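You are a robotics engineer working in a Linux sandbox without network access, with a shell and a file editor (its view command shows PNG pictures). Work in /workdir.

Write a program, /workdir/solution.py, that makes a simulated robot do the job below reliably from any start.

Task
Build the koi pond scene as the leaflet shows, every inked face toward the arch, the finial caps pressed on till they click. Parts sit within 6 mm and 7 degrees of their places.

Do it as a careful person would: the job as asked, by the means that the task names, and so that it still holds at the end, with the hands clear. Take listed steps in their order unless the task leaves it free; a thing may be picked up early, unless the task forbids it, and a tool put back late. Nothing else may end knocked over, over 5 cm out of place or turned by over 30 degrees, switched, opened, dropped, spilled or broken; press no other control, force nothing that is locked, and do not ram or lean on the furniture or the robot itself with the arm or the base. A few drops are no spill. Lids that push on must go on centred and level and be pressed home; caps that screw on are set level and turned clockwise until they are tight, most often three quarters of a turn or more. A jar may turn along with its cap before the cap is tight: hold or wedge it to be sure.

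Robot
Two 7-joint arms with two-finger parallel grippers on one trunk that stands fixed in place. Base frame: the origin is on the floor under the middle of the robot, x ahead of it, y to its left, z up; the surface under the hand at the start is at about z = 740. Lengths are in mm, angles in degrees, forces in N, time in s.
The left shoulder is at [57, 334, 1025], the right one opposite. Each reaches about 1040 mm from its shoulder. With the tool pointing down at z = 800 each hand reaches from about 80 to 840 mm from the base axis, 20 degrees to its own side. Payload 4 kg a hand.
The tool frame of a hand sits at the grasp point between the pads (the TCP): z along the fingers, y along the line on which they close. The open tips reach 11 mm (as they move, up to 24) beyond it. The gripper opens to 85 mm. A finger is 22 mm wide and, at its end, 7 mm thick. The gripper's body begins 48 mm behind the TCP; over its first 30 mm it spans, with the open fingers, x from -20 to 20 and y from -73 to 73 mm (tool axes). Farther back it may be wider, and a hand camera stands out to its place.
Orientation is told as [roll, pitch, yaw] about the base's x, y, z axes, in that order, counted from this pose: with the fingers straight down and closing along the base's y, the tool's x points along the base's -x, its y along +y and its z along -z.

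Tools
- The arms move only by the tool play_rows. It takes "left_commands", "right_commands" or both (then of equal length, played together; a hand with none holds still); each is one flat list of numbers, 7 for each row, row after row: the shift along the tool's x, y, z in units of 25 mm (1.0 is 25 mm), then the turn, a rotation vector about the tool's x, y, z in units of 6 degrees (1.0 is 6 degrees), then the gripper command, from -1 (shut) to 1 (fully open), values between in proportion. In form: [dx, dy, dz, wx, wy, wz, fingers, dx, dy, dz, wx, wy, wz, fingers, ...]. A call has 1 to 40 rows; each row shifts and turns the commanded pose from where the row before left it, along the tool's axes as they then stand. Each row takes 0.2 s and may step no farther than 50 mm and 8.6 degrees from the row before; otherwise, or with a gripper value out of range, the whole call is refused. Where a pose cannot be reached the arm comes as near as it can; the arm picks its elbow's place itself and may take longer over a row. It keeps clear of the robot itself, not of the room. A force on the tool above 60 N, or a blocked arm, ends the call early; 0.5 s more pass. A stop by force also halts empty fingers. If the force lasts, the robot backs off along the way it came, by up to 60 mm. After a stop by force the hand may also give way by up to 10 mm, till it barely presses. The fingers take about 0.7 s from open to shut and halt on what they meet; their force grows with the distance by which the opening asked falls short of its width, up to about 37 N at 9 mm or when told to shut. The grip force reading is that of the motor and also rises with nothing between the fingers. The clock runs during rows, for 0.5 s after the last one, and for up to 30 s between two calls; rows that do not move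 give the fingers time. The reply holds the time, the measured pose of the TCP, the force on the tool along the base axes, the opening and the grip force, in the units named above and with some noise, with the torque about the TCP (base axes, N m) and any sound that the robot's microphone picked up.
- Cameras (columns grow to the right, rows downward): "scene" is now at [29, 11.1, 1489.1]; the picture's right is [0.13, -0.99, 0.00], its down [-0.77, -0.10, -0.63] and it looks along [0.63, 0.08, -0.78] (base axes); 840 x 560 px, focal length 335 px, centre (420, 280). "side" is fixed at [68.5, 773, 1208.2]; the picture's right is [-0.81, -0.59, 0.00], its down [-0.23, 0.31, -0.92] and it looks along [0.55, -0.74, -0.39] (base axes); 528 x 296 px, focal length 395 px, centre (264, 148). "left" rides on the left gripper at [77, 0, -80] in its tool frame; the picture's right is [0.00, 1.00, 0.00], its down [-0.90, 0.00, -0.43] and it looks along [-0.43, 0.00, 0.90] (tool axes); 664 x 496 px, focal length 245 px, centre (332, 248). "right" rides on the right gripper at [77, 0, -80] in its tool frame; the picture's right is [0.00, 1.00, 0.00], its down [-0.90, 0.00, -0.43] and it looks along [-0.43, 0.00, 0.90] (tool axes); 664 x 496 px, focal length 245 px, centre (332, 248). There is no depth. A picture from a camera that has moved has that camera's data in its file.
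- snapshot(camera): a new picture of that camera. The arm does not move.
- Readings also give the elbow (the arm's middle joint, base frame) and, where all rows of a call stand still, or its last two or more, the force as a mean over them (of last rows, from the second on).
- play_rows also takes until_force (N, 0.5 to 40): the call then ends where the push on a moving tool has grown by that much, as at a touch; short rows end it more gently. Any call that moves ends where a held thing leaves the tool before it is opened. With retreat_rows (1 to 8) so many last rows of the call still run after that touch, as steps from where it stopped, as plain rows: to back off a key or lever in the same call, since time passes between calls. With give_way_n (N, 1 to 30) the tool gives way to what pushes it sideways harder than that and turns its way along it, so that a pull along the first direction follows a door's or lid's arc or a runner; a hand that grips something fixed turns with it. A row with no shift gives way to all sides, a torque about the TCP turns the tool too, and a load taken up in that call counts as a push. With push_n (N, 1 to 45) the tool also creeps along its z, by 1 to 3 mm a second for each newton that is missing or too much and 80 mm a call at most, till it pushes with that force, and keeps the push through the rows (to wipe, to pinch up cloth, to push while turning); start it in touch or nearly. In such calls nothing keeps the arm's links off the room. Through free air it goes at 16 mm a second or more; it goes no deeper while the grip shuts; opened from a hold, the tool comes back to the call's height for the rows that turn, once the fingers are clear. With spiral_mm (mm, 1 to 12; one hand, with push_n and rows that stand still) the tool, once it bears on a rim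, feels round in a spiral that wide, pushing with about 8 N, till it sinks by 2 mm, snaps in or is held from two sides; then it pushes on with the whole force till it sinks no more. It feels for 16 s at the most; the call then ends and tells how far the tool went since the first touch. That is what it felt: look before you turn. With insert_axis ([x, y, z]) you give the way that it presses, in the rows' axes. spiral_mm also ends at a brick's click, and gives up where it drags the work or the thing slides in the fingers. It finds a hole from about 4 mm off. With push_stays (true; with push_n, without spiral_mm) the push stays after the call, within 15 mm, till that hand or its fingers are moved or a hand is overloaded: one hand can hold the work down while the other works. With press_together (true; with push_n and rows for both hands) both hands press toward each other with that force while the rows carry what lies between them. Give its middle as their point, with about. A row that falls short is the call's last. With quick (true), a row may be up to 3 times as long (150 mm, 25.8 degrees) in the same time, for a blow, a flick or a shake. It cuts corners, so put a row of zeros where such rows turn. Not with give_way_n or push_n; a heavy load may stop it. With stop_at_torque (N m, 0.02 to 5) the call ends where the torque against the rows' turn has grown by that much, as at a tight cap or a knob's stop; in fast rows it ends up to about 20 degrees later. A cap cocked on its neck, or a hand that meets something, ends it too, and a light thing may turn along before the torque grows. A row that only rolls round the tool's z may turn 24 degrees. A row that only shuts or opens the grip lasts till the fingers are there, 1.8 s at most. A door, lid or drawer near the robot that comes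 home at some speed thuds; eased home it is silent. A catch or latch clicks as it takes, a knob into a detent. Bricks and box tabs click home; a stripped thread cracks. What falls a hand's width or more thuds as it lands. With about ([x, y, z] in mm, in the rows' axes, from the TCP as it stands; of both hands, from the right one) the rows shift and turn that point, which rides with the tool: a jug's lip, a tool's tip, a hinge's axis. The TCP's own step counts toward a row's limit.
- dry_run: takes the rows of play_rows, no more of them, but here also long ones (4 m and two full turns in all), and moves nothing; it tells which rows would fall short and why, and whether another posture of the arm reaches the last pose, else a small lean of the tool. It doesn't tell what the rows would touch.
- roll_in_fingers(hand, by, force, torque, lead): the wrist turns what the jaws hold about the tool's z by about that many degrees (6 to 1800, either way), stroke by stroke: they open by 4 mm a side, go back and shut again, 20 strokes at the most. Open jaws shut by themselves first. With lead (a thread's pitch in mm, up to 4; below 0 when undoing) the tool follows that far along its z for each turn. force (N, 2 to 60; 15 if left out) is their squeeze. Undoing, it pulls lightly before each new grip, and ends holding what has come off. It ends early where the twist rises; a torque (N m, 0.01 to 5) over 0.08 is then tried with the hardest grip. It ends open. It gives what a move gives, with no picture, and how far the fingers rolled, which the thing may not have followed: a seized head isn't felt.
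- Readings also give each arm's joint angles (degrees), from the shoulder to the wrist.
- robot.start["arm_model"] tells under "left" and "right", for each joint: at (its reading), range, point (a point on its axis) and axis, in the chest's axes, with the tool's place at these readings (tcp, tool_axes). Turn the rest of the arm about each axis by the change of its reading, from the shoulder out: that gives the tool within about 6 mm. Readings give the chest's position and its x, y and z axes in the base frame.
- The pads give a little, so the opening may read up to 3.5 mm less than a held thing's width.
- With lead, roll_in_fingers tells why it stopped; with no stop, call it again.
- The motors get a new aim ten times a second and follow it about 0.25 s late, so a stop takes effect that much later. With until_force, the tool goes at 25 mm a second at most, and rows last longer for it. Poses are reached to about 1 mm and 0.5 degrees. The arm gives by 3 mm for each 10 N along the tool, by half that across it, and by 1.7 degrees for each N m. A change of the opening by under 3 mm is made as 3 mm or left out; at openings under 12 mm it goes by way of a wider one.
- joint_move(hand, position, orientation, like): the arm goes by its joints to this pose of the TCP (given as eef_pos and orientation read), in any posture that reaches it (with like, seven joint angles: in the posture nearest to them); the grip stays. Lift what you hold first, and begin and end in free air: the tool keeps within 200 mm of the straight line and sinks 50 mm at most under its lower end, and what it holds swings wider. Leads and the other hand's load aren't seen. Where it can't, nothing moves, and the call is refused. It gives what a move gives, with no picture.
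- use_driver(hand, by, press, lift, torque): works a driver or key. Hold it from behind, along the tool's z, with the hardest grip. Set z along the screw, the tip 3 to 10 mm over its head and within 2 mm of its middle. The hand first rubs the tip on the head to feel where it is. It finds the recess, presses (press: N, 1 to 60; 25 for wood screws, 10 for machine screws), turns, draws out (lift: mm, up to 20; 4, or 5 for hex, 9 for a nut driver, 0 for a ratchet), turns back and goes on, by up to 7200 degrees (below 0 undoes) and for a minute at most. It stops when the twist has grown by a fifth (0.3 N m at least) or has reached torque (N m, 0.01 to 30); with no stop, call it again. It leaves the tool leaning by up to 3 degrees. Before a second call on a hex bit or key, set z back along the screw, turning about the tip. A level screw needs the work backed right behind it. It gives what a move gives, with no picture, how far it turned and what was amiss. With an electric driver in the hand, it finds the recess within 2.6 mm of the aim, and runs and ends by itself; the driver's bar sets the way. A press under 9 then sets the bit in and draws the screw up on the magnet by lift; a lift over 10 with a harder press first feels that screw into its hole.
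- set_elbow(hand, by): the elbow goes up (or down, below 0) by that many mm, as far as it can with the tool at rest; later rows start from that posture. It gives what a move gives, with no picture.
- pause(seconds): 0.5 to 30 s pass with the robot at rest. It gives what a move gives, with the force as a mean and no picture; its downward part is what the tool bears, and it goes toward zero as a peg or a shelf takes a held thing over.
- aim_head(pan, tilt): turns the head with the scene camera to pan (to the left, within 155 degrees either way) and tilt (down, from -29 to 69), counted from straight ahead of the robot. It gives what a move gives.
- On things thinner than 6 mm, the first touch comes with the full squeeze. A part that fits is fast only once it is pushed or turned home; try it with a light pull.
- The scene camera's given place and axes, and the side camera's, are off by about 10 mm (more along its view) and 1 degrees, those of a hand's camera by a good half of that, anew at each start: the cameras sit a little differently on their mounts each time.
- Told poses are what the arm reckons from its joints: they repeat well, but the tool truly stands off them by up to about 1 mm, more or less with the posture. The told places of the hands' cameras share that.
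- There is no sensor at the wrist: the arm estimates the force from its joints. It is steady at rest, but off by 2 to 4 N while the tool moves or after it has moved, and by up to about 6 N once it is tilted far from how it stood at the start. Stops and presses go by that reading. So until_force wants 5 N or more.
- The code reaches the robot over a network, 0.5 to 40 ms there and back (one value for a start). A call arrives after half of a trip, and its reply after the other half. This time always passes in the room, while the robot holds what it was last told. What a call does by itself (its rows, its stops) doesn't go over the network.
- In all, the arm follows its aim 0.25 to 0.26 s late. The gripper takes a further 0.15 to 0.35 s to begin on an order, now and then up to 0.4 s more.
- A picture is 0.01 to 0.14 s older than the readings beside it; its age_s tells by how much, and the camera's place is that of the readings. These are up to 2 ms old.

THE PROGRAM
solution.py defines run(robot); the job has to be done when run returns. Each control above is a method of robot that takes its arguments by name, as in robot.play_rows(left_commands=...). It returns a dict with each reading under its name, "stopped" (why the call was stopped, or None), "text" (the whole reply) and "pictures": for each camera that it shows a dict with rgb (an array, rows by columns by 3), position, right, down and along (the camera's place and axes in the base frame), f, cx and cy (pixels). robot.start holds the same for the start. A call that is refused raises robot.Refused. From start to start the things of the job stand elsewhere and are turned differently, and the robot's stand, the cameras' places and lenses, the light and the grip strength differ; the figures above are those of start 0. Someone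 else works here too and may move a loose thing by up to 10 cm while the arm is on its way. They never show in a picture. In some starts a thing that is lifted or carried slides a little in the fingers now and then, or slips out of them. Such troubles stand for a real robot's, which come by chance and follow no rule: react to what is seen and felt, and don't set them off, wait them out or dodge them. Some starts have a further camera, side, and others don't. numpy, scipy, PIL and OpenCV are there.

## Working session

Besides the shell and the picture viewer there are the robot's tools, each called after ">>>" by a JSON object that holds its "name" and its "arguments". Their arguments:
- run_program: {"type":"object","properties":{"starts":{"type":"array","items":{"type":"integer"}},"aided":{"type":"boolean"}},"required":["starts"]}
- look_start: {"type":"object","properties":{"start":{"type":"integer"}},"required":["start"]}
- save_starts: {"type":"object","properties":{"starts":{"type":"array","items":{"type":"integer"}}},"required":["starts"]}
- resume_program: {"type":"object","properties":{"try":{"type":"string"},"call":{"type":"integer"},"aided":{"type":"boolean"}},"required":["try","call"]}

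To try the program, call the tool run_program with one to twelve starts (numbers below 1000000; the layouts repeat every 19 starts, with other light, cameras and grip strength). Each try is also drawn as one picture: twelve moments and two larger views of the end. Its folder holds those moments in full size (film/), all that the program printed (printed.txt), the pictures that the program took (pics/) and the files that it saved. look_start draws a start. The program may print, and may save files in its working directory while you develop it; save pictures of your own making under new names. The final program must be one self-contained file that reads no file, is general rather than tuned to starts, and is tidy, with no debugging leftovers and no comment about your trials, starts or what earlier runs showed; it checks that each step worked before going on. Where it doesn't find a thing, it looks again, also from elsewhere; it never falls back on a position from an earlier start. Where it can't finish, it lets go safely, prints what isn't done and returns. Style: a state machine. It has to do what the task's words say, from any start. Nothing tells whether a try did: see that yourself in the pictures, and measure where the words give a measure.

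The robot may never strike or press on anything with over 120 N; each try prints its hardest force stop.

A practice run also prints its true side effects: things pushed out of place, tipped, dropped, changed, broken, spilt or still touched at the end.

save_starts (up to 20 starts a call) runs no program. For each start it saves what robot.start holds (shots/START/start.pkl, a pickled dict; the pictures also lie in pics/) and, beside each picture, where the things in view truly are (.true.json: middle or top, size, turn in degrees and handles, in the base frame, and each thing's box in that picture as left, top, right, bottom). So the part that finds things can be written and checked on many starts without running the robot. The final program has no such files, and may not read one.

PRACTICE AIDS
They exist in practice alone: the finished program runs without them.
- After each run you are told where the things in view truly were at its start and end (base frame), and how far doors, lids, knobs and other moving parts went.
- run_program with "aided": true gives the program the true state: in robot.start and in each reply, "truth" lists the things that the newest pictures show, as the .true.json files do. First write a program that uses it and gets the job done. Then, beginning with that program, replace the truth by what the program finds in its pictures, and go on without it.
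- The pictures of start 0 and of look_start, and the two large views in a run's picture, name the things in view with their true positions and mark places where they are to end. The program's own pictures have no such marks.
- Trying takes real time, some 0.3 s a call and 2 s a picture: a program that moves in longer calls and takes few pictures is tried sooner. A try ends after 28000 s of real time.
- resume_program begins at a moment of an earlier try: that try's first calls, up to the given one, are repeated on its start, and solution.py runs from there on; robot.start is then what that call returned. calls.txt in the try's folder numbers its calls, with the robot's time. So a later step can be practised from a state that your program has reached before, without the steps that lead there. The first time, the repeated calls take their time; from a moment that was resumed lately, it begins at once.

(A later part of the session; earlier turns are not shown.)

```bash
cd /workdir; cat src/d_models.py
```

```text
# ---------------------------------------------------------------- finding a part in pictures

INK = dict(beige=(88, 78, 62), sun=(80, 30, 22), blue=(20, 36, 55), teal=(15, 49, 47), green=(34, 58, 43),
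           reed=(28, 46, 22), grey=(37, 36, 32), stalk=(68, 73, 69), white=(85, 80, 75), orange=(86, 42, 16),
           yellow=(88, 68, 17), red=(63, 18, 16), pink=(74, 43, 54), lacquer=(74, 24, 20), peg=(64, 48, 31),
           gold=(74, 56, 14))                 # on an upright face, where the mat is (100, 100, 100)
SKYLIGHT = np.array([0.6, 0.7, 0.88])         # how much lighter a board is where it faces upward
WAYS = np.radians(np.arange(0, 360, 22.5))    # directions in a picture


def likeness(colours, inks):
    """How well colours agree with inks, from 0 to 1; they may be paler, lighter or darker."""
    a, b = colours + 2, np.asarray(inks, np.float32) + 2
    total, usual = a.sum(-1, keepdims=True), b.sum(-1, keepdims=True)
    tint, wanted = a / total - 1 / 3, b / usual - 1 / 3
    depth = norm(wanted, axis=-1)
    share = np.clip((tint * wanted).sum(-1) / depth ** 2, 0.6, 1.25)
    miss = ((tint - share[..., None] * wanted) ** 2).sum(-1) / (0.025 + 0.1 * depth) ** 2
    return np.exp(-0.5 * (miss + (np.log(total / usual)[..., 0] / 0.6) ** 2))


def moved(image, d):
    """The image with each pixel taken from d farther on."""
    return cv2.warpAffine(image, np.c_[np.eye(2), -d], image.shape[1::-1], borderMode=cv2.BORDER_REPLICATE)


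@functools.lru_cache(4)
def contrasts(view):
    """The picture's colours and, for each of the WAYS, where they change along it rather than across it."""
    rgb = cv2.GaussianBlur(view.rgb * np.float32(100 / view.white), (0, 0), 0.6)
    steps = 1.6 * np.c_[np.cos(WAYS), np.sin(WAYS)]
    near = [moved(rgb, -step) for step in steps]
    change = [np.abs(a - near[k - len(WAYS) // 2]).sum(2) for k, a in enumerate(near)]
    return rgb, [np.clip((change[k] - change[k - len(WAYS) // 4]) / (0.2 * a.sum(2) + 7), 0, 1) for k, a in enumerate(near)]


@functools.lru_cache(16)
def borders(view, ink, radius):
    """For each of the WAYS, how well a patch of the ink ends that way within some pixels, from 0 to 3."""
    rgb, changes = contrasts(view)
    like = np.float32(np.maximum(likeness(rgb, ink), likeness(rgb, ink * (1 + SKYLIGHT))))
    disc = cv2.getStructuringElement(cv2.MORPH_ELLIPSE, (2 * radius + 1,) * 2)
    return [np.uint8(3 * cv2.blur(cv2.dilate(moved(like, -1.9 * np.array([np.cos(way), np.sin(way)])) * change, disc), (radius | 1,) * 2) + 0.5)
            for way, change in zip(WAYS, changes)]


def trace(line, step):
    """Evenly spaced points along a line, with their directions."""
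    d = np.diff(line, axis=0)
    ends = np.cumsum(norm(d, axis=1))
    n = max(1, round(ends[-1] / step))
    s = (np.arange(n) + 0.5) * ends[-1] / n
    i = np.searchsorted(ends, s)
    return line[i + 1] - unit(d[i]) * (ends[i] - s)[:, None], unit(d[i])


def attitudes(step, rolls):
    """Rotations that point the z axis every way, each with these turns about it."""
    angles = [(azimuth, tilt, roll) for tilt in span(0, 180, step) for roll in rolls
              for azimuth in np.linspace(0, 360, max(1, round(360 * np.sin(np.radians(tilt)) / step)), endpoint=False)]
    return Rotation.from_euler('ZYZ', angles, degrees=True).as_matrix()


class Model:
    """A part's looks.

    A subclass gives its main `ink`, a `cloud` of points within `low` and `high`, `contour(eye)`,
    `hides(eye, X)` and `facing(eye)`, which is 1 where it shows in full and 0 where it is seen end on.
    """
    lit = 0                                   # how much of the skylight its face takes

    @property
    def size(self):
        return norm(self.high - self.low)

    @property
    def middle(self):
        return (self.low + self.high) / 2

    def faced(self, views, pose, hidden):
        return pose

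    def outline(self, view, pose, hidden):
        """The contour's points in sight: outer and inner points, directions, one-pixel steps outward, inks."""
        eye = put(inv(pose), view.eye)
        X, inner, along, out, inks = self.contour(eye)
        across = unit(np.cross(X - eye, along))
        across *= (np.sign((across * out).sum(1)) * norm(X - eye, axis=1) / view.f)[:, None]
        seen = view.inside(view.project(put(pose, X))) & ~hidden(view, put(pose, X))
        return [a[seen] for a in (X, inner, along, across, inks * (1 + self.lit * abs(pose[2, 0]) * SKYLIGHT))]

    def scores(self, view, poses, hidden, gap=1.5, most=400):
        """For each of some like poses, the share of the contour with the right colour within and another without."""
        outline = self.outline(view, poses[len(poses) // 2], hidden)
        X, inner, _, across, inks = (a[::len(a) // most + 1] for a in outline)
        if len(X) < 10:
            return np.zeros(len(poses))
        result = []
        for some in np.array_split(poses, len(poses) // 4000 + 1):
            a, b = (view.colours(put(some, P)) for P in (inner - gap * across, X + gap * across))
            contrast = np.minimum(np.abs(a - b).sum(2) / (0.25 * a.sum(2) + 7), 1)
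            result.append((likeness(a, inks) * contrast).mean(1))
        return np.concatenate(result)

    def agreement(self, views, pose, hidden):
        """A pose's score in several pictures; each counts by how much of the part it shows."""
        eyes = [put(inv(pose), view.eye) for view in views]
        shares = [len(self.outline(view, pose, hidden)[0]) / len(self.contour(eye)[0]) * self.facing(eye - self.middle) for view, eye in zip(views, eyes)]
        return np.dot(shares, [self.scores(view, pose[None], hidden)[0] for view in views]) / max(sum(shares), 0.3 * len(views))

    def refine(self, views, pose, free, hidden):
        """Fits the contour to the edges in the pictures; `free` tells how far it may move along each axis of a twist."""
        start, v = pose, np.zeros(6)
        for reach in (2.5, 1.5, 1.5):
            found = []
            for view in views:
                X, inner, along, across, _ = self.outline(view, pose, hidden)
                if len(X):
                    R = pose[:3, :3].T
                    pixels, n, offset, strength = view.edges(put(pose, X), along @ R, across @ R, reach)
                    rim = np.abs(((X - inner) * across).sum(1)) / (across ** 2).sum(1)
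                    found.append((view, X, pixels + offset[:, None] * n, n, np.clip(strength / 20, 0, 1) / (0.2 * reach + 0.5 * rim)))
            if not found:
                break

            def residuals(v):
                T = start @ twist(v * free)
                return np.concatenate([((view.project(put(T, X)) - pixels) * n).sum(1) * weight for view, X, pixels, n, weight in found])
            v, _ = robust_fit(residuals, v, np.eye(6), 0)
            pose = start @ twist(v * free)
        return pose

    def match(self, views, batches, free, hidden):
        """The best pose out of batches of like poses, refined in all the pictures, and its score in the first."""
        view, leaders = views[0], []
        for poses in batches:
            scores = self.scores(view, poses, hidden, gap=2.2, most=70)
            leaders += [(scores[i] - 0.04 * k, poses[i]) for k, i in enumerate(np.argsort(-scores)[:4])]
        leaders.sort(key=lambda leader: -leader[0])
        fitted = [self.refine(views, pose, free, hidden) for _, pose in leaders[:4]]
        return max(((pose, self.scores(view, pose[None], hidden)[0]) for pose in fitted), key=lambda found: found[1])

    def sweep(self, views, turns, low, high, step, taken):
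        """Tries each rotation at all the places of a grid; gives each one's best pose, the best first.

        The part lies between the corners `low` and `high` in x and y, and so does its lowest point in z.
        `taken` marks in each picture the pixels that belong to other things.
        """
        hull = self.cloud[ConvexHull(self.cloud).vertices] @ turns.transpose(0, 2, 1)
        xs, ys, zs = (np.arange(a, b, step) for a, b in zip(low, high + (0, 0, np.ptp(hull[..., 2], axis=1).max() + 3 * step)))
        grid, strides = mesh(zs, xs, ys)[:, [1, 2, 0]], np.array([len(ys), 1, len(xs) * len(ys)])
        centre, count = (low + high) / 2 + (0, 0, 20), int((high[2] - low[2]) / step + 1) * strides[2]

        @functools.cache
        def volumes(j, ink):
            pixels = views[j].project(grid).reshape(-1, len(ys), 2).astype(np.float32)
            radius = max(1, round(step * views[j].f / norm(views[j].eye - centre)))
            return [views[j].pick(pixels, image * ~taken[j], cv2.INTER_NEAREST).ravel() for image in borders(views[j], ink, radius)]
        found = []
        for R, corner in zip(turns, hull.min(1)):
            total, expected = np.zeros(count, np.uint8), 0
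            for j, view in enumerate(views):
                eye = (view.eye - centre) @ R
                X, _, along, out, inks = self.contour(eye + self.middle)
                n = int(85 / len(views) * self.facing(eye))
                i = ((np.arange(n) + j / len(views)) * len(X) / max(n, 1)).astype(int)
                across = np.cross(along[i], unit(eye))
                d = view.project(centre + (across * np.sign((across * out[i]).sum(1))[:, None]) @ R.T) - view.project(centre)
                ways = np.round(np.arctan2(d[:, 1], d[:, 0]) / WAYS[1]).astype(int)
                offsets = np.round((X[i] @ R.T - corner) / step).clip(0).astype(int) @ strides
                for way, offset, ink in zip(ways.tolist(), offsets.tolist(), inks[i].tolist()):
                    total += volumes(j, tuple(ink))[way][offset:offset + count]
                expected += 1.2 * n
            found.append((total.max() - expected, frame(grid[total.argmax()] - corner, R)))
        return [pose for _, pose in sorted(found, key=lambda match: -match[0])]

    def seek(self, views, turns, low, high, free, hidden, taken):
        """The pose with one of these rotations, or near one, that agrees best with the pictures, and its score.

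        `free` tells along and about which of the room's axes it may be moved for a closer fit.
        """
        step, leaders, fitted = np.clip(self.size / 26, 2, 6), [], []
        for pose in self.sweep(views, turns, low, high, step, taken)[:300]:
            if len(leaders) < 8 and all(norm(put(pose, self.cloud) - put(other, self.cloud), axis=1).max() > 4 * step for other in leaders):
                leaders.append(pose)
        for pose in leaders:
            X = put(pose, self.cloud)
            near = turn(mesh(*[span(-8, 8, 4) if axis else 0 for axis in free[3:]])) @ pose[:3, :3]
            margin = 2 * step * (np.array(free[:3]) > 0)
            pose = self.sweep(views, near, X.min(0) - margin, np.r_[X.max(0)[:2], X[:, 2].min()] + margin, max(step / 2.5, 1.2), taken)[0]
            pose = self.refine(views, pose, np.abs(np.r_[free[:3] @ pose[:3, :3] ** 2, free[3:] @ pose[:3, :3] ** 2]), hidden)
            fitted.append((pose, self.agreement(views, pose, hidden)))
        return max(fitted, key=lambda found: found[1])


class Flat(Model):
    """A board, 3 mm thick, whose inked face looks along -x; its back is of one colour.

    Its outline and the marks on its face are anticlockwise lines of (y, z), each with the ink that lies within.
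    """
    HALF, lit = 1.5, 1

    def __init__(self, ink, outline, marks=()):
        self.ink = INK[ink]
        lines = [(name, np.c_[np.zeros(len(line)), line], k < len(outline)) for k, (name, line) in enumerate(outline + list(marks))]
        self.polygon = np.vstack([line for _, line, rim in lines if rim])
        self.low, self.high = self.polygon.min(0) - (self.HALF, 0, 0), self.polygon.max(0) + (self.HALF, 0, 0)
        self.front, self.back = self.drawing([line for line in lines if line[0]]), self.drawing([(ink, self.polygon, True)])
        self.face = cv2.fillPoly(np.zeros((400, 400), np.uint8), [np.int32(self.polygon[:, 1:].round() + 200)], 1)
        self.shadow = cv2.dilate(self.face, np.ones((5, 5), np.uint8))
        grid = mesh(0, span(-90, 90, 5), span(-15, 130, 5))
        face = np.vstack([grid[self.within(self.face, grid)], trace(self.polygon, 4.0)[0]])
        self.cloud = np.vstack([face - (self.HALF, 0, 0), face + (self.HALF, 0, 0)])

    def drawing(self, lines):
        """Points on lines, their directions along and outward, their inks, and whether they are on the rim."""
        traced = [(*trace(line, 3.0 if self.size > 150 else 2.0), INK[name], rim) for name, line, rim in lines]
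        points, along = (np.vstack([t[k] for t in traced]) for k in (0, 1))
        return points, along, np.cross(along, (1, 0, 0)), *(np.array([t[k] for t in traced for _ in t[0]]) for k in (2, 3))

    @staticmethod
    def within(mask, X):
        i = np.clip(np.round(X[:, 1:]) + 200, 0, 399).astype(int)
        return mask[i[:, 1], i[:, 0]] > 0

    def facing(self, eye):
        return np.sqrt(abs(unit(eye)[0]))

    def hides(self, eye, X):
        behind = (X[:, 0] * eye[0] < 0) & (np.abs(X[:, 0]) > self.HALF + 1)
        t = eye[0] / np.where(behind, eye[0] - X[:, 0], 1)
        return behind & self.within(self.shadow, eye + t[:, None] * (X - eye))

    def contour(self, eye):
        points, along, out, inks, rim = self.front if eye[0] < 0 else self.back
        near = np.array([np.sign(eye[0]) * self.HALF, 0, 0])
        side_shows = rim & (((eye - points) * out).sum(1) > 0)
        return points + np.outer(np.where(side_shows, -1, 1), near), points + near, along, out, inks

    def faced(self, views, pose, hidden):
        """The pose, or the one with the other face forward if the face in sight is patterned or plain when it should not be."""
        grain, share = np.array([self.pattern(view, pose, hidden) for view in views]).T
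        k = share.argmax()
        if share[k] < 0.1 or (grain[k] > 0.03) == (put(inv(pose), views[k].eye)[0] < 0):
            return pose
        turned = self.refine(views, pose @ spin(z=180), np.ones(6), hidden)
        return turned if self.agreement(views, turned, hidden) > self.agreement(views, pose, hidden) - 0.12 else pose

    def pattern(self, view, pose, hidden):
        """How strongly the face that a picture shows is patterned, and how much of it shows."""
        eye = put(inv(pose), view.eye)
        X = mesh(np.sign(eye[0]) * self.HALF, span(-90, 90, 1.5), span(0, 126, 1.5))
        X = put(pose, X[self.within(cv2.erode(self.face, np.ones((9, 9), np.uint8)), X)])
        seen = view.inside(view.project(X)) & ~np.any([hidden(view, X + d) for d in mesh((-4, 4), (-4, 4), (-4, 4))], 0)
        fine, coarse = (cv2.GaussianBlur(view.rgb, (0, 0), blur) for blur in (0.6, 1.3))
        grain = view.pick(view.project(X)[None], np.abs(fine - coarse).sum(2) / (coarse.sum(2) + 30))[0]
        return np.percentile(grain[seen], 96) if seen.any() else 0, seen.mean() * self.facing(eye - self.middle) ** 4


class Solid(Model):
    """A part made of convex bodies about the z axis, each given by its ink and its corners."""

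    def __init__(self, *bodies):
        self.bodies = [(INK[ink], np.array(corners, float)) for ink, corners in bodies]
        self.ink = self.bodies[0][0]
        self.boxes = np.array([(corners.min(0), corners.max(0)) for _, corners in self.bodies])
        self.cloud = np.vstack([box_cloud(box, 5.0) if len(corners) == 8 else corners for box, (_, corners) in zip(self.boxes, self.bodies)])
        self.low, self.high = self.cloud.min(0), self.cloud.max(0)

    def facing(self, eye):
        return (1 - unit(eye)[np.argmax(self.high - self.low)] ** 2) ** 0.25

    def hides(self, eye, X):
        return boxes_hide(self.boxes + [[-1], [1]], eye, X)

    def contour(self, eye):
        axes = np.linalg.svd([self.middle - eye])[2]

        def flat(X):
            q = (X - eye) @ axes.T
            return np.float32(1000 * q[:, 1:] / q[:, :1])
        hulls = [corners[cv2.convexHull(flat(corners), returnPoints=False)[:, 0]] for _, corners in self.bodies]
        pieces = []
        for (ink, corners), hull in zip(self.bodies, hulls):
            X, along = trace(np.vstack([hull, hull[:1]]), np.clip(self.size / 50, 1, 4))
            free = np.ones(len(X), bool)
            for other in (flat(other) for other in hulls if other is not hull):
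                free &= [cv2.pointPolygonTest(other, (float(u), float(v)), True) < -4 for u, v in flat(X)]
            out, inner = X - hull.mean(0), X
            if len(corners) == 8:             # a box's face mirrors the room where it is seen at a slant
                arm = (X - corners.mean(0)) * (np.abs(along) < 0.5)
                facing = unit(eye - X) * np.sign(arm)
                inner = X - 2 * arm * (facing < 0) * (facing.max(1, keepdims=True) < 0.42)
            pieces.append([a[free] for a in (X, inner, along, out, np.tile(ink, (len(X), 1)))])
        return [np.vstack(a) for a in zip(*pieces)]
```

```bash
cd /workdir; cat src/d_parts.py
```

```text
# ---------------------------------------------------------------- the kit
# A standing part's frame has its origin in the middle of the tab, level with the top of the board
# that it stands in; x points away from its inked face, y to the left and z up.

TAB = 13.5                                    # how deep the parts stand in their holes
RACK = 3.0                                    # how much lower the racks' tops are than the base's
MAT = np.array([(-185, -370, -29), (115, 345, -20.0)])   # the plate under the kit, as a box in the base's frame
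POST_TOP, PEG_TOP = 115.0, 140.0
BEAM_SIZE = np.array([22.0, 244.0, 16.0])
CAP_RADIUS = 9.7


def mirrored(points):
    return [(-y, z) for y, z in points[::-1]]


def oval(y, z, a, b, start, end):
    return [(y + a * np.cos(t), z + b * np.sin(t)) for t in np.radians(span(start, end, 15))]


def rings(*levels):
    return [(x, y, z) for radius, z in levels for x, y in oval(0, 0, radius, radius, 0, 345)]


def foot(width, tab):
    """A lower edge, from left to right in y, with its tab."""
    side = [(tab / 2 - 1, -TAB), (tab / 2, 3 - TAB), (tab / 2, 0), (width / 2, 0)]
    return mirrored(side) + side


def sky():
    return Flat('beige', [('beige', foot(172, 120) + oval(0, 100, 86, 25.5, 0, 180) + [(-86, 0)])],
                [('sun', oval(-18.5, 93.5, 19, 19, 30, 360))])


def wave(ink, height, scallops):
    crest = [(86 - 172 * t / scallops, height - 10 * abs(np.sin(np.pi * t))) for t in span(0, scallops, 0.125)]
    return Flat(ink, [(ink, crest[-1:] + foot(172, 120) + crest[:1]), (None, crest)], [(ink, [(y, z - 2.8) for y, z in crest])])


def pebbles():
    ys = span(-80.5, 80.5, 2.3)[::-1]
    tops = [12 + (13 if k % 2 else 10.5) * np.sqrt(np.clip(1 - ((ys - 22 * (k - 3)) / 14.5) ** 2, 0, 1)) for k in range(7)]
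    return Flat('grey', [('grey', foot(159, 120) + list(zip(ys, np.max(tops, 0))) + [(-79.5, 0)])])


def koi(ink, fins, rise, facing):
    body = [(5, 42.9), (14, 44.1), (22, 46.6), (27, 50.1), (28.3, 54.3), (27.4, 58.2), (23, 61.6), (17.4, 63.3), (10.8, 63.7), (4, 63.2)]
    lines = [(ink, body), (fins, [(4, 63.2), (-7.2, 64.6), (-7.9, 55.4)]), (ink, [(-7.9, 55.4), (-17.9, 43.2)]),
             (fins, [(-17.9, 43.2), (-29.2, 42.9), (-23.4, 37.4), (-20.9, 27.1), (-16.7, 37.1)]),
             (ink, [(-16.7, 37.1), (-11.4, 40.1), (-5, 41.9)])]
    lines = [(name, [(y, z + rise) for y, z in line]) for name, line in lines]
    lines += [('stalk', [(-5, 41.9 + rise), (-5, 9.5), (-10, 0)]), (ink, foot(20, 16)), ('stalk', [(10, 0), (5, 9.5), (5, 42.9 + rise)])]
    spots = [(fins, oval(y, z + rise, 3.7, 3.7, 0, 360)) for y, z in ((9.7, 58), (-3.8, 53.5))]
    if facing < 0:
        lines, spots = ([(name, mirrored(line)) for name, line in some[::-1]] for some in (lines, spots))
    return Flat(ink, lines, spots)


def lily():
    petals = [(4, 21), (10.3, 20), (17.3, 23.2), (22, 30.8), (13.4, 31.7), (13.7, 40.8), (5.3, 37.2), (0, 45.8)]
    stem = [(10, 0), (4, 8), (4, 21)]
    return Flat('pink', [('pink', foot(20, 16)), ('reed', stem), ('pink', petals + mirrored(petals[:-1])), ('reed', mirrored(stem))])


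def reed():
    blades = [(15.3, 59), (17.6, 86), (5.3, 49), (4.7, 67), (0, 108.5), (-4.9, 67), (-5.9, 58), (-17.4, 94), (-15.7, 63.5), (-11, 0)]
    return Flat('reed', [('reed', foot(22, 16) + blades)])


def post(bottom):
    peg = rings(*[(3.75, z) for z in span(POST_TOP, PEG_TOP - 2, 7)], (2.4, PEG_TOP))
    return Solid(('lacquer', mesh((-7, 7), (-7, 7), (bottom, POST_TOP))), ('peg', peg))


def beam():
    return Solid(('lacquer', mesh((-0.5, 0.5), (-0.5, 0.5), (0, 1)) * BEAM_SIZE))


def cap():
    return Solid(('gold', rings((CAP_RADIUS, 0), (CAP_RADIUS, 7), (CAP_RADIUS, 14), (4, 20))), ('gold', rings((4, 20), (0.7, 26))))


def leaflet_corner():
    """The leaflet's lower right corner."""
    return Flat('white', [('white', [(0, 120), (0, 0), (110, 0)]), (None, [(110, 0), (110, 120), (0, 120)])])


# A hold is the tool's pose in a part's frame, with the width between the fingers and what speaks against it.
# Its kind is 'usual', 'faces' or 'edges', or 'aside' if it serves only to move the part.
Hold = collections.namedtuple('Hold', 'pose width cost kind')


def pinch(y, z, lean, side):
    """The tool's pose with its fingertips at (0, y, z), closing along x and leaning toward one side."""
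    return shift(0, y, z) @ spin(x=-side * lean) @ spin(z=90 * side) @ DOWN @ shift(z=-TIP)


def face_holds(cloud, closing, kind):
    """Holds from all round on the two faces that lie across the y axis of the rotation `closing`."""
    across = cloud @ closing[:, 1]
    width, boxes = np.ptp(across), hand_boxes(np.ptp(across) + 8)
    for angle in range(0, 360, 15):
        R = closing @ turn((0, angle, 0))
        X = cloud @ R
        face = X[across > across.max() - 0.1]
        for x, depth in mesh(span(face[:, 0].min(), face[:, 0].max(), 7), (11, 20, 31)):
            strip = face[np.abs(face[:, 0] - x) < 11]
            tips = np.array([x, across.max() - width / 2, strip[:, 2].min() + depth])
            pad = strip[strip[:, 2] < tips[2]]
            if len(pad) > 8 and box_gap(boxes, X - tips + (0, 0, TIP), 4) > 3:
                cost = 2 + max(0, 26 - len(pad)) / 6 + norm(pad.mean(0) - face.mean(0)) / 35
                yield Hold(frame(R @ tips, R) @ shift(z=-TIP), width, cost, kind)


def edge_holds(polygon):
    """Holds on two opposite edges of a board, from either face; the fingertips are level with that face."""
    rim = np.vstack([polygon, trace(polygon, 1.0)[0]])
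    for roll, side in mesh((0, 90, 180, 270), (90, -90)):
        R = turn((roll, 0, 0)) @ turn((0, side, 0))
        x, y, _ = (rim @ R).T
        for centre in span(x.min() - 6, x.max() + 6, 3):
            pad, wider = np.abs(x - centre) < 11, np.abs(x - centre) < 13.5
            low, high = y[pad].min(), y[pad].max()
            one, other = x[pad & (y < low + 0.6)], x[pad & (y > high - 0.6)]
            skew = max(one.min() - other.max(), other.min() - one.max())
            if 7 < high - low < OPEN - 7 and skew < 0.12 * (high - low) and np.ptp(y[wider]) < high - low + 1.5:
                cost = 3 + abs(centre - x.mean()) / 30 + (high - low) / 60 - min(max(np.ptp(one), np.ptp(other)), 20) / 10
                yield Hold(frame(R @ (centre, (low + high) / 2, -Flat.HALF), R) @ shift(z=-tip_at(high - low)), high - low, cost, 'edges')


class Part:
    """A part of the kit and its seat in the base's frame.

    A subclass tells how thick it is between the fingers and how much wider they open, how deep it goes in,
    how it may be held, from where it is watched at its seat and along which axes it may slide in the grip.
    """
    stage = 0                                 # the parts of earlier stages have to be in before it
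    turns = (0,)                              # about z, which make no difference at the seat
    rests = ()                                # how it lies when it is unpacked
    shown = None                              # its looks in the rack, if they differ
    sure = 0.45                               # the score from which it counts as found where it may be anywhere

    def __init__(self, name, model, seat, hole=None):
        self.name, self.model, self.seat, self.hole = name, model, seat, hole
        self.shown = self.shown or model
        self.seen = None                      # its pose when it was last seen
        self.near = None                      # where to look for it when it is lost
        self.strayed = False                  # whether it may lie any way up
        self.seated = False
        self.failures = 0
        self.shunned = []                     # the arms and their poses with which something went wrong

    def twins(self, pose):
        """The poses that cannot be told from this one."""
        return [pose]

    def lose(self, near):
        self.seen, self.near, self.strayed, self.seated, self.shown = None, near, True, False, self.model


class Cutout(Part):
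    """A flat part that waits in a rack on one side of the base."""
    width, spare, depth, spots = 3.0, 17, TAB, [(225, 30, 0)]
    play = np.array([0, 3, 3, 3, 0, 0])

    def __init__(self, name, model, hole, side, hold, leans):
        """It is held at the point `hold` of its face; the tool's lean lies between two, the first of them the better."""
        super().__init__(name, model, shift(*HOLES[hole][:2]), hole)
        self.side, self.hold, self.leans = side, hold, np.linspace(*leans, abs(leans[1] - leans[0]) // 4 + 1)

    def attitudes(self):
        return attitudes(12, span(0, 348, 12)) @ turn((0, -90, 0))

    def usual_holds(self, arm):
        return [Hold(pinch(*self.hold, lean, arm.side), self.width, 0.12 * k, 'usual') for k, lean in enumerate(self.leans) if arm.side == self.side]

    def other_holds(self):
        return [hold for side in (90, -90) for hold in face_holds(self.model.cloud, turn((0, 0, side)), 'faces')] + list(edge_holds(self.model.polygon))


class Post(Cutout):
    stage, width, spots = 1, 14.0, [(230, 30, 0)]
    play = np.array([0.2, 3, 3, 3, 0, 0])
    shown = post(0)

    def attitudes(self):
        return attitudes(8, (0, 30, 60))

    def twins(self, pose):
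        return [pose @ spin(z=angle) for angle in ((0, 90, 180, 270) if self.strayed else (0,))]

    def other_holds(self):
        return list(face_holds(self.model.cloud, turn((0, 0, 90)), 'faces'))


class Beam(Part):
    stage, width, spare, depth, spots = 2, BEAM_SIZE[0], 14, PEG_TOP - POST_TOP, [(260, 15, -35), (260, 15, 35)]
    play = np.array([1, 3, 3, 2, 0, 0.4])
    rests = turn(mesh(0, 0, span(-90, 85, 5)))

    def attitudes(self):
        return attitudes(6, (0, 90)) @ turn((90, 0, 0))

    def twins(self, pose):
        return [pose @ spin(z=angle) @ over for angle in (0, 180) for over in (np.eye(4), shift(z=BEAM_SIZE[2]) @ spin(y=180))]

    def usual_holds(self, arm):
        return [Hold(pinch(0, 2.5 + 11 * np.sin(np.radians(lean)), lean, arm.side), self.width, 0.12 * k, 'usual') for k, lean in enumerate((10, 20, 0))]

    def other_holds(self):
        return [*face_holds(self.model.cloud, turn((0, 0, 90)), 'faces'), *face_holds(self.model.cloud, turn((90, 0, 0)), 'aside')]


class Cap(Part):
    stage, width, spare, depth, spots = 3, 2 * CAP_RADIUS, 9, PEG_TOP - POST_TOP - BEAM_SIZE[2], []
    play = np.array([0.5, 0.5, 3, 0, 0, 0])
    turns, sure = range(-180, 180, 15), 0.6
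    rests = turn(mesh(0, 0, span(0, 345, 15))) @ turn((0, 90, 0))

    def attitudes(self):
        return attitudes(15, (0,))

    def twins(self, pose):
        """Its x axis points as far down as it can, unless it stands upright."""
        down = np.degrees(np.arctan2(-pose[2, 1], -pose[2, 0]))
        return [pose @ spin(z=angle) for angle in (range(0, 360, 30) if pose[2, 2] > 0.8 else (down,))]

    def usual_holds(self, arm):
        """Across the cap, leaning toward its point, which faces the hand's camera."""
        return [Hold(shift(CAP_RADIUS - 1.5 - 11 * np.sin(np.radians(lean)), 0, 2 + 11 * np.cos(np.radians(lean))) @ spin(y=lean + 90) @ spin(z=180) @ shift(z=-TIP),
                     self.width, 0.12 * k, 'usual') for k, lean in enumerate((20, 28, 12, 4, 35, 90, 65))]

    def other_holds(self):
        """For a cap that lies awkwardly: across it, also askew or by its rim alone, or from end to end."""
        ways = [(z, skew, self.width, 1 + abs(z - 7) / 6 + abs(skew) / 12) for z, skew in mesh((7, 0, -5, 15), (0, 20, -20))] + [(13, 90, 26, 5)]
        holds = []
        for (z, skew, width, cost), (over, lean, roll) in itertools.product(ways, mesh((0, 180), (0, 25, -25), (0, 12, -12))):
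            T = spin(z=roll) @ spin(y=90) @ spin(z=skew + over) @ spin(y=lean)
            lowest = put(T, mesh((-11, 11), (-width / 2 - 12, width / 2 + 12), 0))[:, 0].max()
            if lowest < 7:
                holds.append(Hold(shift(CAP_RADIUS - 1.5 - lowest, 0, z) @ T @ shift(z=-TIP), width, cost + lowest / 3, 'aside'))
        return holds


def kit():
    """The parts in the leaflet's order."""
    reeds, lilies, posts, caps = reed(), lily(), post(-TAB), cap()
    return [Cutout('left reed', reeds, 5, -1, (0, 58), (25, 57)),
            Cutout('right reed', reeds, 6, -1, (0, 62), (4, 32)),
            Cutout('sky', sky(), 0, 1, (8, 98), (20, 44)),
            Cutout('blue wave', wave('blue', 70, 4), 1, 1, (75, 35), (60, 48)),
            Cutout('orange koi', koi('orange', 'white', 18, -1), 7, -1, (0, 66), (12, 48)),
            Cutout('white koi', koi('white', 'sun', 18, 1), 8, -1, (0, 66), (4, 36)),
            Cutout('teal wave', wave('teal', 52.5, 5), 2, 1, (70, 28), (54, 46)),
            Cutout('yellow koi', koi('yellow', 'white', 0, -1), 9, -1, (0, 48), (12, 48)),
            Cutout('red koi', koi('red', 'white', 0, 1), 10, -1, (0, 48), (4, 36)),
            Cutout('green wave', wave('green', 36.5, 6), 3, 1, (0, 21), (2, 14)),
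            Cutout('left lily', lilies, 11, -1, (0, 27), (8, 40)),
            Cutout('right lily', lilies, 12, -1, (0, 27), (4, 36)),
            Cutout('pebbles', pebbles(), 4, 1, (62, 9), (24, 40)),
            Post('left post', posts, 13, -1, (0, 80), (12, 48)),
            Post('right post', posts, 14, -1, (0, 80), (4, 28)),
            Beam('beam', beam(), shift(SOCKETS[0][0], 0, POST_TOP)),
            Cap('left cap', caps, shift(*SOCKETS[0], POST_TOP + BEAM_SIZE[2])),
            Cap('right cap', caps, shift(*SOCKETS[1], POST_TOP + BEAM_SIZE[2]))]
```

```bash
cd /workdir; cat src/e_scene.py
```

```text
# ---------------------------------------------------------------- the scene

class Scene:
    """What is known of the things on the table."""

    def __init__(self, rig):
        self.rig, self.parts = rig, kit()
        self.racks = []                       # each one's frame and its box there
        self.leaflet = shift(130, -200, MAT[0, 2]) @ spin(y=29), 70   # its right foot in the base's frame, and how far off that may be
        self.held = self.holder = None
        self.grasp = self.width = None        # the tool's pose in the held part's frame, and the opening
        rig.tracker.hidden = self.sight()

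    @property
    def base(self):
        return self.rig.tracker.base

    @property
    def top(self):
        return self.base[2, 3]

    def ground(self, X):
        """The height of the mat or of the table under each point."""
        if not self.rig.tracker.placed:
            return -np.inf
        X = put(inv(self.base), X)[..., :2]
        return self.top + np.where(((X > MAT[0, :2]) & (X < MAT[1, :2])).all(-1), MAT[1, 2], MAT[0, 2])

    @property
    def boards(self):
        return [(self.base, np.array([(-0.5, -0.5, -1), (0.5, 0.5, 0)]) * BASE_SIZE), *self.racks]

    def pose(self, part):
        if part is self.held:
            return self.holder.pose @ inv(self.grasp)
        return self.base @ part.seat if part.seated else part.seen

    def take(self, part, arm, grasp):
        self.held, self.holder, self.grasp, self.width = part, arm, grasp, arm.opening

    def check_hold(self):
        if self.held is not None and self.holder.opening < max(0.4 * self.width, 1):
            part = self.held
            part.lose(put(self.pose(part), part.model.middle))
            self.held = self.holder = None
            raise Trouble(f'the {part.name} slipped out')

    def known(self, but=None):
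        return [(part, self.pose(part)) for part in self.parts if part is not but and self.pose(part) is not None]

    def sight(self, of=None, floor=-np.inf):
        """A test for the points that lie below a floor or are hidden in a picture by anything but one part."""
        def hidden(view, X):
            result = X[:, 2] < floor - 0.5
            for undo, boxes in view.hands + [(inv(T), box[None] + [[1.5], [-1.5]]) for T, box in self.boards if of]:
                result |= boxes_hide(boxes, put(undo, view.eye), put(undo, X))
            for part, pose in self.known(but=of):
                result |= part.model.hides(put(inv(pose), view.eye), put(inv(pose), X))
            return result
        return hidden

    def taken(self, view, part):
        """The pixels of the other known parts that are coloured like this one."""
        mask = np.zeros(view.rgb.shape[:2], np.uint8)
        for other, pose in self.known(but=part):
            if likeness(np.array(other.model.ink), part.model.ink) > 0.2:
                for pixel in view.project(put(pose, other.shown.cloud)):
                    cv2.circle(mask, np.int32(pixel.clip(-99, 9999)), 4, 1, -1)
        return mask > 0

    def outline_rack(self, parts):
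        """Takes a rack to reach a little beyond the tabs of the parts in it."""
        feet = np.vstack([put(inv(self.base) @ part.seen, part.model.cloud[part.model.cloud[:, 2] < -1]) for part in parts])[:, :2]
        rim = (18.5, 20 if parts[0].side > 0 else 13)
        self.racks.append((self.base, np.array([[*feet.min(0) - rim, -BASE_SIZE[2]], [*feet.max(0) + rim, -RACK]])))

    def obstacles(self, but=None):
        """Points on everything but the ground, the hands and the held part."""
        if not self.rig.tracker.placed:
            return np.zeros((1, 3))
        foot, more = self.leaflet
        leaflet = put(self.base @ foot, mesh(-4, span(-more, 420 + more, 9), span(0, 310, 9)))
        rim = put(self.base, trace(np.c_[mesh(*MAT.T[:2])[[0, 1, 3, 2, 0]], np.full(5, MAT[1, 2] - 2)], 5)[0])
        parts = [put(pose, part.model.cloud) for part, pose in self.known(but) if part is not self.held]
        return np.vstack([leaflet, rim, *(put(T, box_cloud(box, 6.0)) for T, box in self.boards), *parts])


class Clearance:
    """Tells how far a hand stays from the things about it; if its arm is named, its load and the other hand count too."""
    AMPLE = 30.0

    def __init__(self, scene, opening, arm=None, but=None):
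        self.points, self.ground, self.load = scene.obstacles(but), scene.ground, None
        self.boxes = hand_boxes(opening)
        self.corners = np.vstack([mesh(*box.T) for box in self.boxes])
        if arm:
            other = scene.rig.other(arm)
            theirs = [put(other.pose, hand_cloud(other.opening, 15.0, 8))]
            if scene.holder is other:
                theirs += [theirs[0] - (0, 0, 30), put(scene.pose(scene.held), scene.held.model.cloud)]
            self.points = np.vstack([self.points, *theirs])
        if arm and scene.holder is arm:
            cloud = scene.held.model.cloud
            self.load, self.tree = put(inv(scene.grasp), cloud[::len(cloud) // 400 + 1]), cKDTree(self.points)

    def __call__(self, T):
        corners = put(T, self.corners)
        gap = min(box_gap(self.boxes, put(inv(T), self.points), self.AMPLE), (corners[:, 2] - self.ground(corners)).min() + 2.5)
        if self.load is not None:
            load = put(T, self.load)
            gap = min(gap, (load[:, 2] - self.ground(load)).min(), self.tree.query(load, distance_upper_bound=self.AMPLE)[0].min())
        return gap


def along(path):
    """Closely spaced poses on straight lines through a path's poses."""
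    for A, B in zip(path, path[1:]):
        distance, angle = apart(A, B)
        for t in np.linspace(0, 1, int(distance / 9 + angle / 4) + 2):
            yield between(A, B, t)


class Pilot:
    """Leads the hands round the things of the scene."""
    MARGIN = 14.0
    VARIANTS = sorted(((norm(v / (45, 10, 17)), v) for v in mesh((-30, 0, 30, 60, 100), (-16, -8, 0, 8, 16, 25, 35), span(-60, 60, 15))),
                      key=lambda variant: variant[0])     # of a camera's distance, elevation and azimuth, with their costs

    def __init__(self, scene):
        self.scene = scene

    def routes(self, arm, start, goal, gap):
        """Ways that go up, across and down again, the best first."""
        tight = [max(0, self.MARGIN - gap(T)) for T in (start, goal)]
        found, best = [], -np.inf
        for rise, corner in itertools.product((0, 15, 30, 50, 75, 105, 140, 180, 230), (None, 0, 1)):
            cost = 0.05 * rise + (corner is not None)
            if self.MARGIN - cost < best - 1.5:
                continue
            level = min(start[2, 3], goal[2, 3]) + rise
            across = [shift(z=max(0, level - T[2, 3])) @ T for T in (start, goal)]
            if corner is not None:
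                legs = np.abs(goal[:2, 3] - start[:2, 3])
                if legs.min() < 10:
                    continue
                across.insert(1, between(*across, legs[corner] / legs.sum()))
                across[1][corner, 3], across[1][1 - corner, 3] = goal[corner, 3], start[1 - corner, 3]
            checks = itertools.chain(((T, 0, 10) for T in along(across)), ((T, tight[0], 0) for T in along([start, across[0]])),
                                     ((T, tight[1], 0) for T in along([goal, across[-1]])))
            least = self.MARGIN
            for T, excuse, sag in checks:
                least = min(least, gap(T) + excuse, gap(shift(z=-sag) @ T) + 3 if sag else least)
                if least < 2.5 or least - cost < best - 1.5 or arm.slack(T) < min(0, arm.slack(start)) - 2:
                    break
            else:
                best = max(best, least - cost)
                path = [start, *across, goal]
                found.append((least - cost, [B for A, B in zip(path, path[1:]) if max(apart(A, B)) > 0.5]))
        return [path for _, path in sorted(found, key=lambda route: -route[0])]

    @staticmethod
    def way_out(T, gap):
        """The nearest pose, beside this one or back along the fingers, from which the hand can rise."""
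        least = min(gap(T) - 2, 5)
        asides = (frame(distance * way) @ T for distance in (0, 25, 50, 90) for way in (-T[:3, 2], *turn(mesh(0, 0, span(0, 315, 45)))[:, 0]))
        return next((aside for aside in asides if all(gap(P) > least for P in along([T, aside, shift(z=180) @ aside]))), T)

    def route(self, arm, goal, opening, then=()):
        """The best way to a pose that the arm can follow from its present posture, with some further poses; or None."""
        gap = Clearance(self.scene, opening, arm)
        paths = self.routes(arm, arm.pose, goal, gap)
        if not paths:
            start, end = self.way_out(arm.pose, gap), self.way_out(goal, gap)
            paths = [[start, *path, goal] for path in self.routes(arm, start, end, gap)]
        return next((path for path in paths[:2] if arm.can_go([*path, goal, *then])), None)

    def reach(self, arm, goals, opening, then=()):
        """Goes to the first of some poses to which there is a way; False if there is none."""
        for _ in range(3):
            path = next((path for path in (self.route(arm, T, opening, then) for T in goals) if path is not None), None)
            if path is None:
                break
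            if self.scene.holder is not arm and opening < arm.width:
                arm.width = opening
            for T in path:
                step = np.clip(apart(arm.pose, T)[0] / 4, 8, 30 if self.scene.holder is arm else 45)
                arrived = arm.go(T, step=step)
                self.scene.check_hold()
                if not arrived:
                    break
            else:
                return True
        return False

    def lay_by(self, arm, orientation=spin(y=-10) @ DOWN):
        """A pose high on the arm's own side, with the tool turned as given."""
        x, y, z = self.scene.base[:3, 3] if self.scene.rig.tracker.placed else (600, 0, 770)
        T = frame((0, 0, z + 320), orientation[:3, :3])
        T[:2, 3] = (np.clip(x - 200, 330, 420), arm.side * max(380, arm.side * y + 300)) - put(T, (0, 0, -WRIST / 3))[:2]
        return T

    def unwind(self, arm, goal):
        """Rises into free air and takes up a posture from which a pose is easy to reach."""
        like, ease = arm.best_posture(goal)
        home, now = self.lay_by(arm), arm.pose
        if now[2, 3] < home[2, 3] - 70:
            turns = [between(now, home, t) for t in (0, 0.3, 0.6, 1)]
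            above = [frame((*now[:2, 3], home[2, 3] - 60), T[:3, :3]) for T in turns]
            if not self.reach(arm, [self.lay_by(arm, T) for T in turns] + above, arm.opening):
                return False
        starts = [(T, *arm.posture(T, like)) for T in (self.lay_by(arm, spin(z=yaw * arm.side) @ goal) for yaw in (0, 25, 50, 75))]
        start, q, margin = max(starts, key=lambda option: min(option[2], 25) - 0.1 * norm((option[1] - like)[4:]))
        done = min(ease, margin) > 2 and arm.swing(start, q)
        self.scene.check_hold()
        return done

    def park(self, arm):
        """Takes a free hand out of the way; False if it is there already or cannot go."""
        home = self.lay_by(arm)
        if self.scene.holder is arm or apart(arm.pose, home)[0] < 40:
            return False
        return self.reach(arm, [home], arm.opening) or self.unwind(arm, home)

    def make_room(self, arm, *poses):
        """Parks the other hand if it is in the way of a hand at these poses."""
        other = self.scene.rig.other(arm)
        theirs, mine = cKDTree(put(other.pose, hand_cloud(other.opening, 20.0))), hand_cloud(30, 20.0)
        if min(theirs.query(put(T, mine))[0].min() for T in poses) < 35:
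            self.park(other)

    def travel(self, arm, goals, opening=None, then=()):
        """Like reach, but if need be the other hand makes way and the arm changes its posture."""
        opening = arm.opening if opening is None else opening
        steps = (lambda: True, lambda: self.park(self.scene.rig.other(arm)), lambda: self.unwind(arm, goals[0]))
        return bool(goals) and any(step() and self.reach(arm, goals, opening, then) for step in steps)

    def viewpoints(self, arm, point, spot, subject):
        """Free tool poses from which the camera faces a point and little of the subject is hidden, the best first."""
        gap, yaw = Clearance(self.scene, OPEN, arm), turn_of(self.scene.base)[2]
        other, hidden, found = self.scene.rig.other(arm), self.scene.sight(subject), []
        X = np.array([point]) if subject is None else put(self.scene.pose(subject), subject.shown.cloud[::7])
        for cost, variant in self.VARIANTS:
            T = looking(point, *(spot + variant + (0, 0, yaw)))
            if arm.slack(T) > 8 and gap(T) > 12:
                eye = SimpleNamespace(eye=put(T, CAMERA[:3, 3]), hands=[(inv(other.pose), hand_boxes(other.opening))])
                found.append((cost + 5 * hidden(eye, X).mean() * (subject is not None) - min(arm.slack(T), 40) / 60, T))
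            if len(found) > 11:
                break
        return [T for _, T in sorted(found, key=lambda option: option[0])]

    def watch(self, arm, point, spot, subject=None):
        """A picture of a point from about the given distance, elevation and azimuth; or None."""
        poses = self.viewpoints(arm, point, spot, subject)
        if not any(max(apart(arm.pose, T)) < 6 for T in poses[:2]) and not self.travel(arm, poses[:5]):
            return None
        if arm.width < OPEN - 3:
            arm.grip(OPEN)
        return arm.look()


def backed(T, hold, distance):
    """The tool's pose that far before it gets to a hold: from above for the usual holds, else along the fingers."""
    way = unit((0, 0, 1) - T[2, 1] * T[:3, 1]) if hold.kind == 'usual' else -T[:3, 2]
    return frame(distance * way) @ T


class Planner:
    """Chooses the hands and the holds for one part.

    An option is its worth, what is to be done, and the arms with the poses that they would have to take.
    """

    def __init__(self, scene, part):
        self.scene, self.part = scene, part
        self.room = functools.cache(lambda opening: Clearance(scene, opening, but=part))
        self.chance = np.random.default_rng(part.failures)
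        self.eases = {}

    def ease(self, arm, T):
        """From 0 downward, how well an arm can take a pose, and how unlike it is to those that have failed."""
        key = arm.name, T.tobytes()
        if key not in self.eases:
            q, margin = arm.best_posture(T)
            failed = sum(np.exp(-norm(np.array(apart(T, pose)) / 40) ** 2) for other, pose in self.part.shunned if other is arm)
            self.eases[key] = min(margin, 30) / 10 - 3 - 0.02 * norm((q - EASY)[4:6]) - 5 * failed if margin > 2 else -np.inf
        return self.eases[key]

    def best(self, options):
        """What the best option says to do, or None; after failures, others get their turn."""
        doubt, most, best = 0.3 * self.part.failures, -np.inf, None
        for worth, choice, stands in sorted(((worth + self.chance.normal(0, doubt), *rest) for worth, *rest in options), key=lambda option: -option[0]):
            if worth < most or len(self.eases) > 400:
                break
            for arm, T in stands:
                worth += self.ease(arm, T) if worth > most else 0
            if worth > most:
                most, best = worth, choice
        return best

    def seatings(self, arm, hold):
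        """The options for the turn at the seat with a hold."""
        part, options = self.part, []
        for about in part.turns if hold.kind in ('usual', 'faces') else ():
            place = self.scene.base @ part.seat @ spin(z=about) @ shift(z=5) @ hold.pose
            slack = min(arm.slack(place), arm.slack(shift(z=part.depth + 15) @ place))
            if slack > 0 and place[2, 2] < 0.05 and place[1, 2] * arm.side < 0.2:
                room = self.room(part.width + 9)(place)
                if room > (-2 if hold.kind == 'usual' else 2):
                    options.append((min(room, 7) + min(slack, 30) / 6 - abs(about + 75 * arm.side) / 50, about, [(arm, place)]))
        return options

    def pickings(self, pose, arm, hold):
        """The options for taking the part with a hold: its pose, and how far off centre the fingers come."""
        part, options = self.part, []
        room = self.room(min(round(hold.width + part.spare), OPEN))
        aside = min(part.spare, OPEN - hold.width) / 2 - 2
        for twin, offset in itertools.product(part.twins(pose), (0, aside, -aside) if part.strayed or len(part.rests) else (0,)):
            T = twin @ hold.pose @ shift(y=offset)
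            slack = min(arm.slack(T), arm.slack(backed(T, hold, 35))) if T[2, 2] < -0.3 else -1
            gap = room(T) if slack > 0 else -1
            if gap > 0.5 and (hold.kind == 'usual' or room(backed(T, hold, 20)) > 0.5):
                worth = min(gap, 6) + min(slack, 30) / 6 - hold.cost - 1.5 * (offset != 0) - 3 * (1 + T[2, 2]) * (hold.kind != 'usual')
                options.append((worth, (twin, offset), [(arm, T)]))
        return options

    def takings(self, pose, usual):
        """The options for taking the part; unless only the usual ones are asked for, it may need another grip later."""
        options = []
        for arm in self.scene.rig.arms:
            for hold in self.part.usual_holds(arm) + ([] if usual else self.part.other_holds):
                pickings = self.pickings(pose, arm, hold)
                seatings = self.seatings(arm, hold) + [(0, None, [])] * (not usual) if pickings else []
                options += [(first + second, (arm, hold, *how), there + here) for first, how, here in pickings for second, _, there in seatings]
        return options

    def taking(self, pose):
        """The arm, the hold, the part's pose and the fingers' offset with which to take the part; or None."""
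        untroubled = not (self.part.strayed or self.part.shunned)
        return untroubled and self.best(self.takings(pose, True)) or self.best(self.takings(pose, False))

    def passings(self):
        """The options for the free hand's hold on the part in the other; each with its pose in the part's frame."""
        scene, part, options = self.scene, self.part, []
        taker, theirs = scene.rig.other(scene.holder), put(scene.grasp, hand_cloud(min(scene.width + 12, OPEN), 9.0))
        for twin, hold in itertools.product(part.twins(np.eye(4)), part.usual_holds(taker) + part.other_holds):
            T = twin @ hold.pose
            if hold.kind in ('usual', 'faces') and -0.87 < T[:3, 2] @ scene.grasp[:3, 2] < 0.6:
                gap = box_gap(hand_boxes(hold.width + 22), put(inv(T), theirs), 22)
                if gap > 6:
                    options += [(gap / 3 - hold.cost + worth, (hold, T), stands) for worth, _, stands in self.seatings(taker, hold) + [(0, None, [])]]
        return sorted(options, key=lambda option: -option[0])

    def meetings(self, poses):
        """The options for handing the part over; `poses(T)` tells where it may be for the free hand's pose T in its frame."""
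        scene, giver, options = self.scene, self.scene.holder, []
        taker, free = scene.rig.other(giver), self.room(self.part.width + 22)
        for worth, (hold, T), stands in self.passings():
            for cost, pose in poses(T):
                mine, theirs = pose @ scene.grasp, pose @ T
                if min(giver.slack(mine), taker.slack(theirs), taker.slack(theirs @ shift(z=-60))) > 10 and min(free(mine), free(theirs)) > 15:
                    options.append((worth - cost, (hold, T, pose), stands + [(giver, mine), (taker, theirs)]))
            if len(options) > 150:
                break
        return options

    def meeting(self):
        """The free hand's hold, its pose in the part's frame, and a pose for the part in the air between the arms."""
        scene, side = self.scene, self.scene.holder.side

        def poses(T):
            given = [scene.grasp[:3, 2], T[:3, 2]]
            angle = np.degrees(np.arccos(given[0] @ given[1]))
            lean = np.clip(angle - 10, 45, 90)
            R = Rotation.align_vectors([turn((-side * a, 0, 0))[:, 2] * -1 for a in (lean, lean - angle)], given)[0].as_matrix()
            for height, yaw in mesh((150, 210, 270), (0, 30)):
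                spot = (np.clip(scene.base[0, 3] - 60, 450, 560), scene.base[1, 3] / 2, scene.top + height)
                yield height / 100, frame(spot, turn((0, 0, side * yaw)) @ R) @ frame(-self.part.model.middle)
        return self.best(self.meetings(poses))

    def resting(self):
        """A free place on the mat for the held part, if possible one from which it can be taken in the usual way."""
        scene, part, arm, options = self.scene, self.part, self.scene.holder, []
        rests = [*part.rests[:1], np.eye(3)] if len(part.rests) else [scene.pose(part)[:3, :3]]
        R = min(rests, key=lambda R: (R @ scene.grasp[:3, 2])[2])
        others, room = cKDTree(scene.obstacles(part)), self.room(min(round(scene.width + part.spare), OPEN))
        usual = [(taker, hold, self.seatings(taker, hold)) for taker in scene.rig.arms for hold in part.usual_holds(taker)]
        for x, y, yaw in mesh(-140, span(-280, 120, 80), span(0, 330, 30)):
            pose = frame(put(scene.base, (x, y, 0)), turn((0, 0, yaw)) @ R) @ frame(-part.model.middle)
            pose[2, 3] += scene.top + MAT[1, 2] - put(pose, part.model.cloud)[:, 2].min()
            T, free = pose @ scene.grasp, others.query(put(pose, part.model.cloud))[0].min()
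            if arm.slack(T) > 10 and free > 5 and room(T) > -1:
                worth = (min(free, 30) + room(shift(z=50) @ T)) / 3
                options.append((worth, pose, [(arm, T)]))
                options += [(worth + 10 + first + second, pose, there + here + [(arm, T)]) for taker, hold, seatings in usual if seatings
                            for first, _, here in self.pickings(pose, taker, hold)[:1] for second, _, there in seatings]
        return self.best(options)
```

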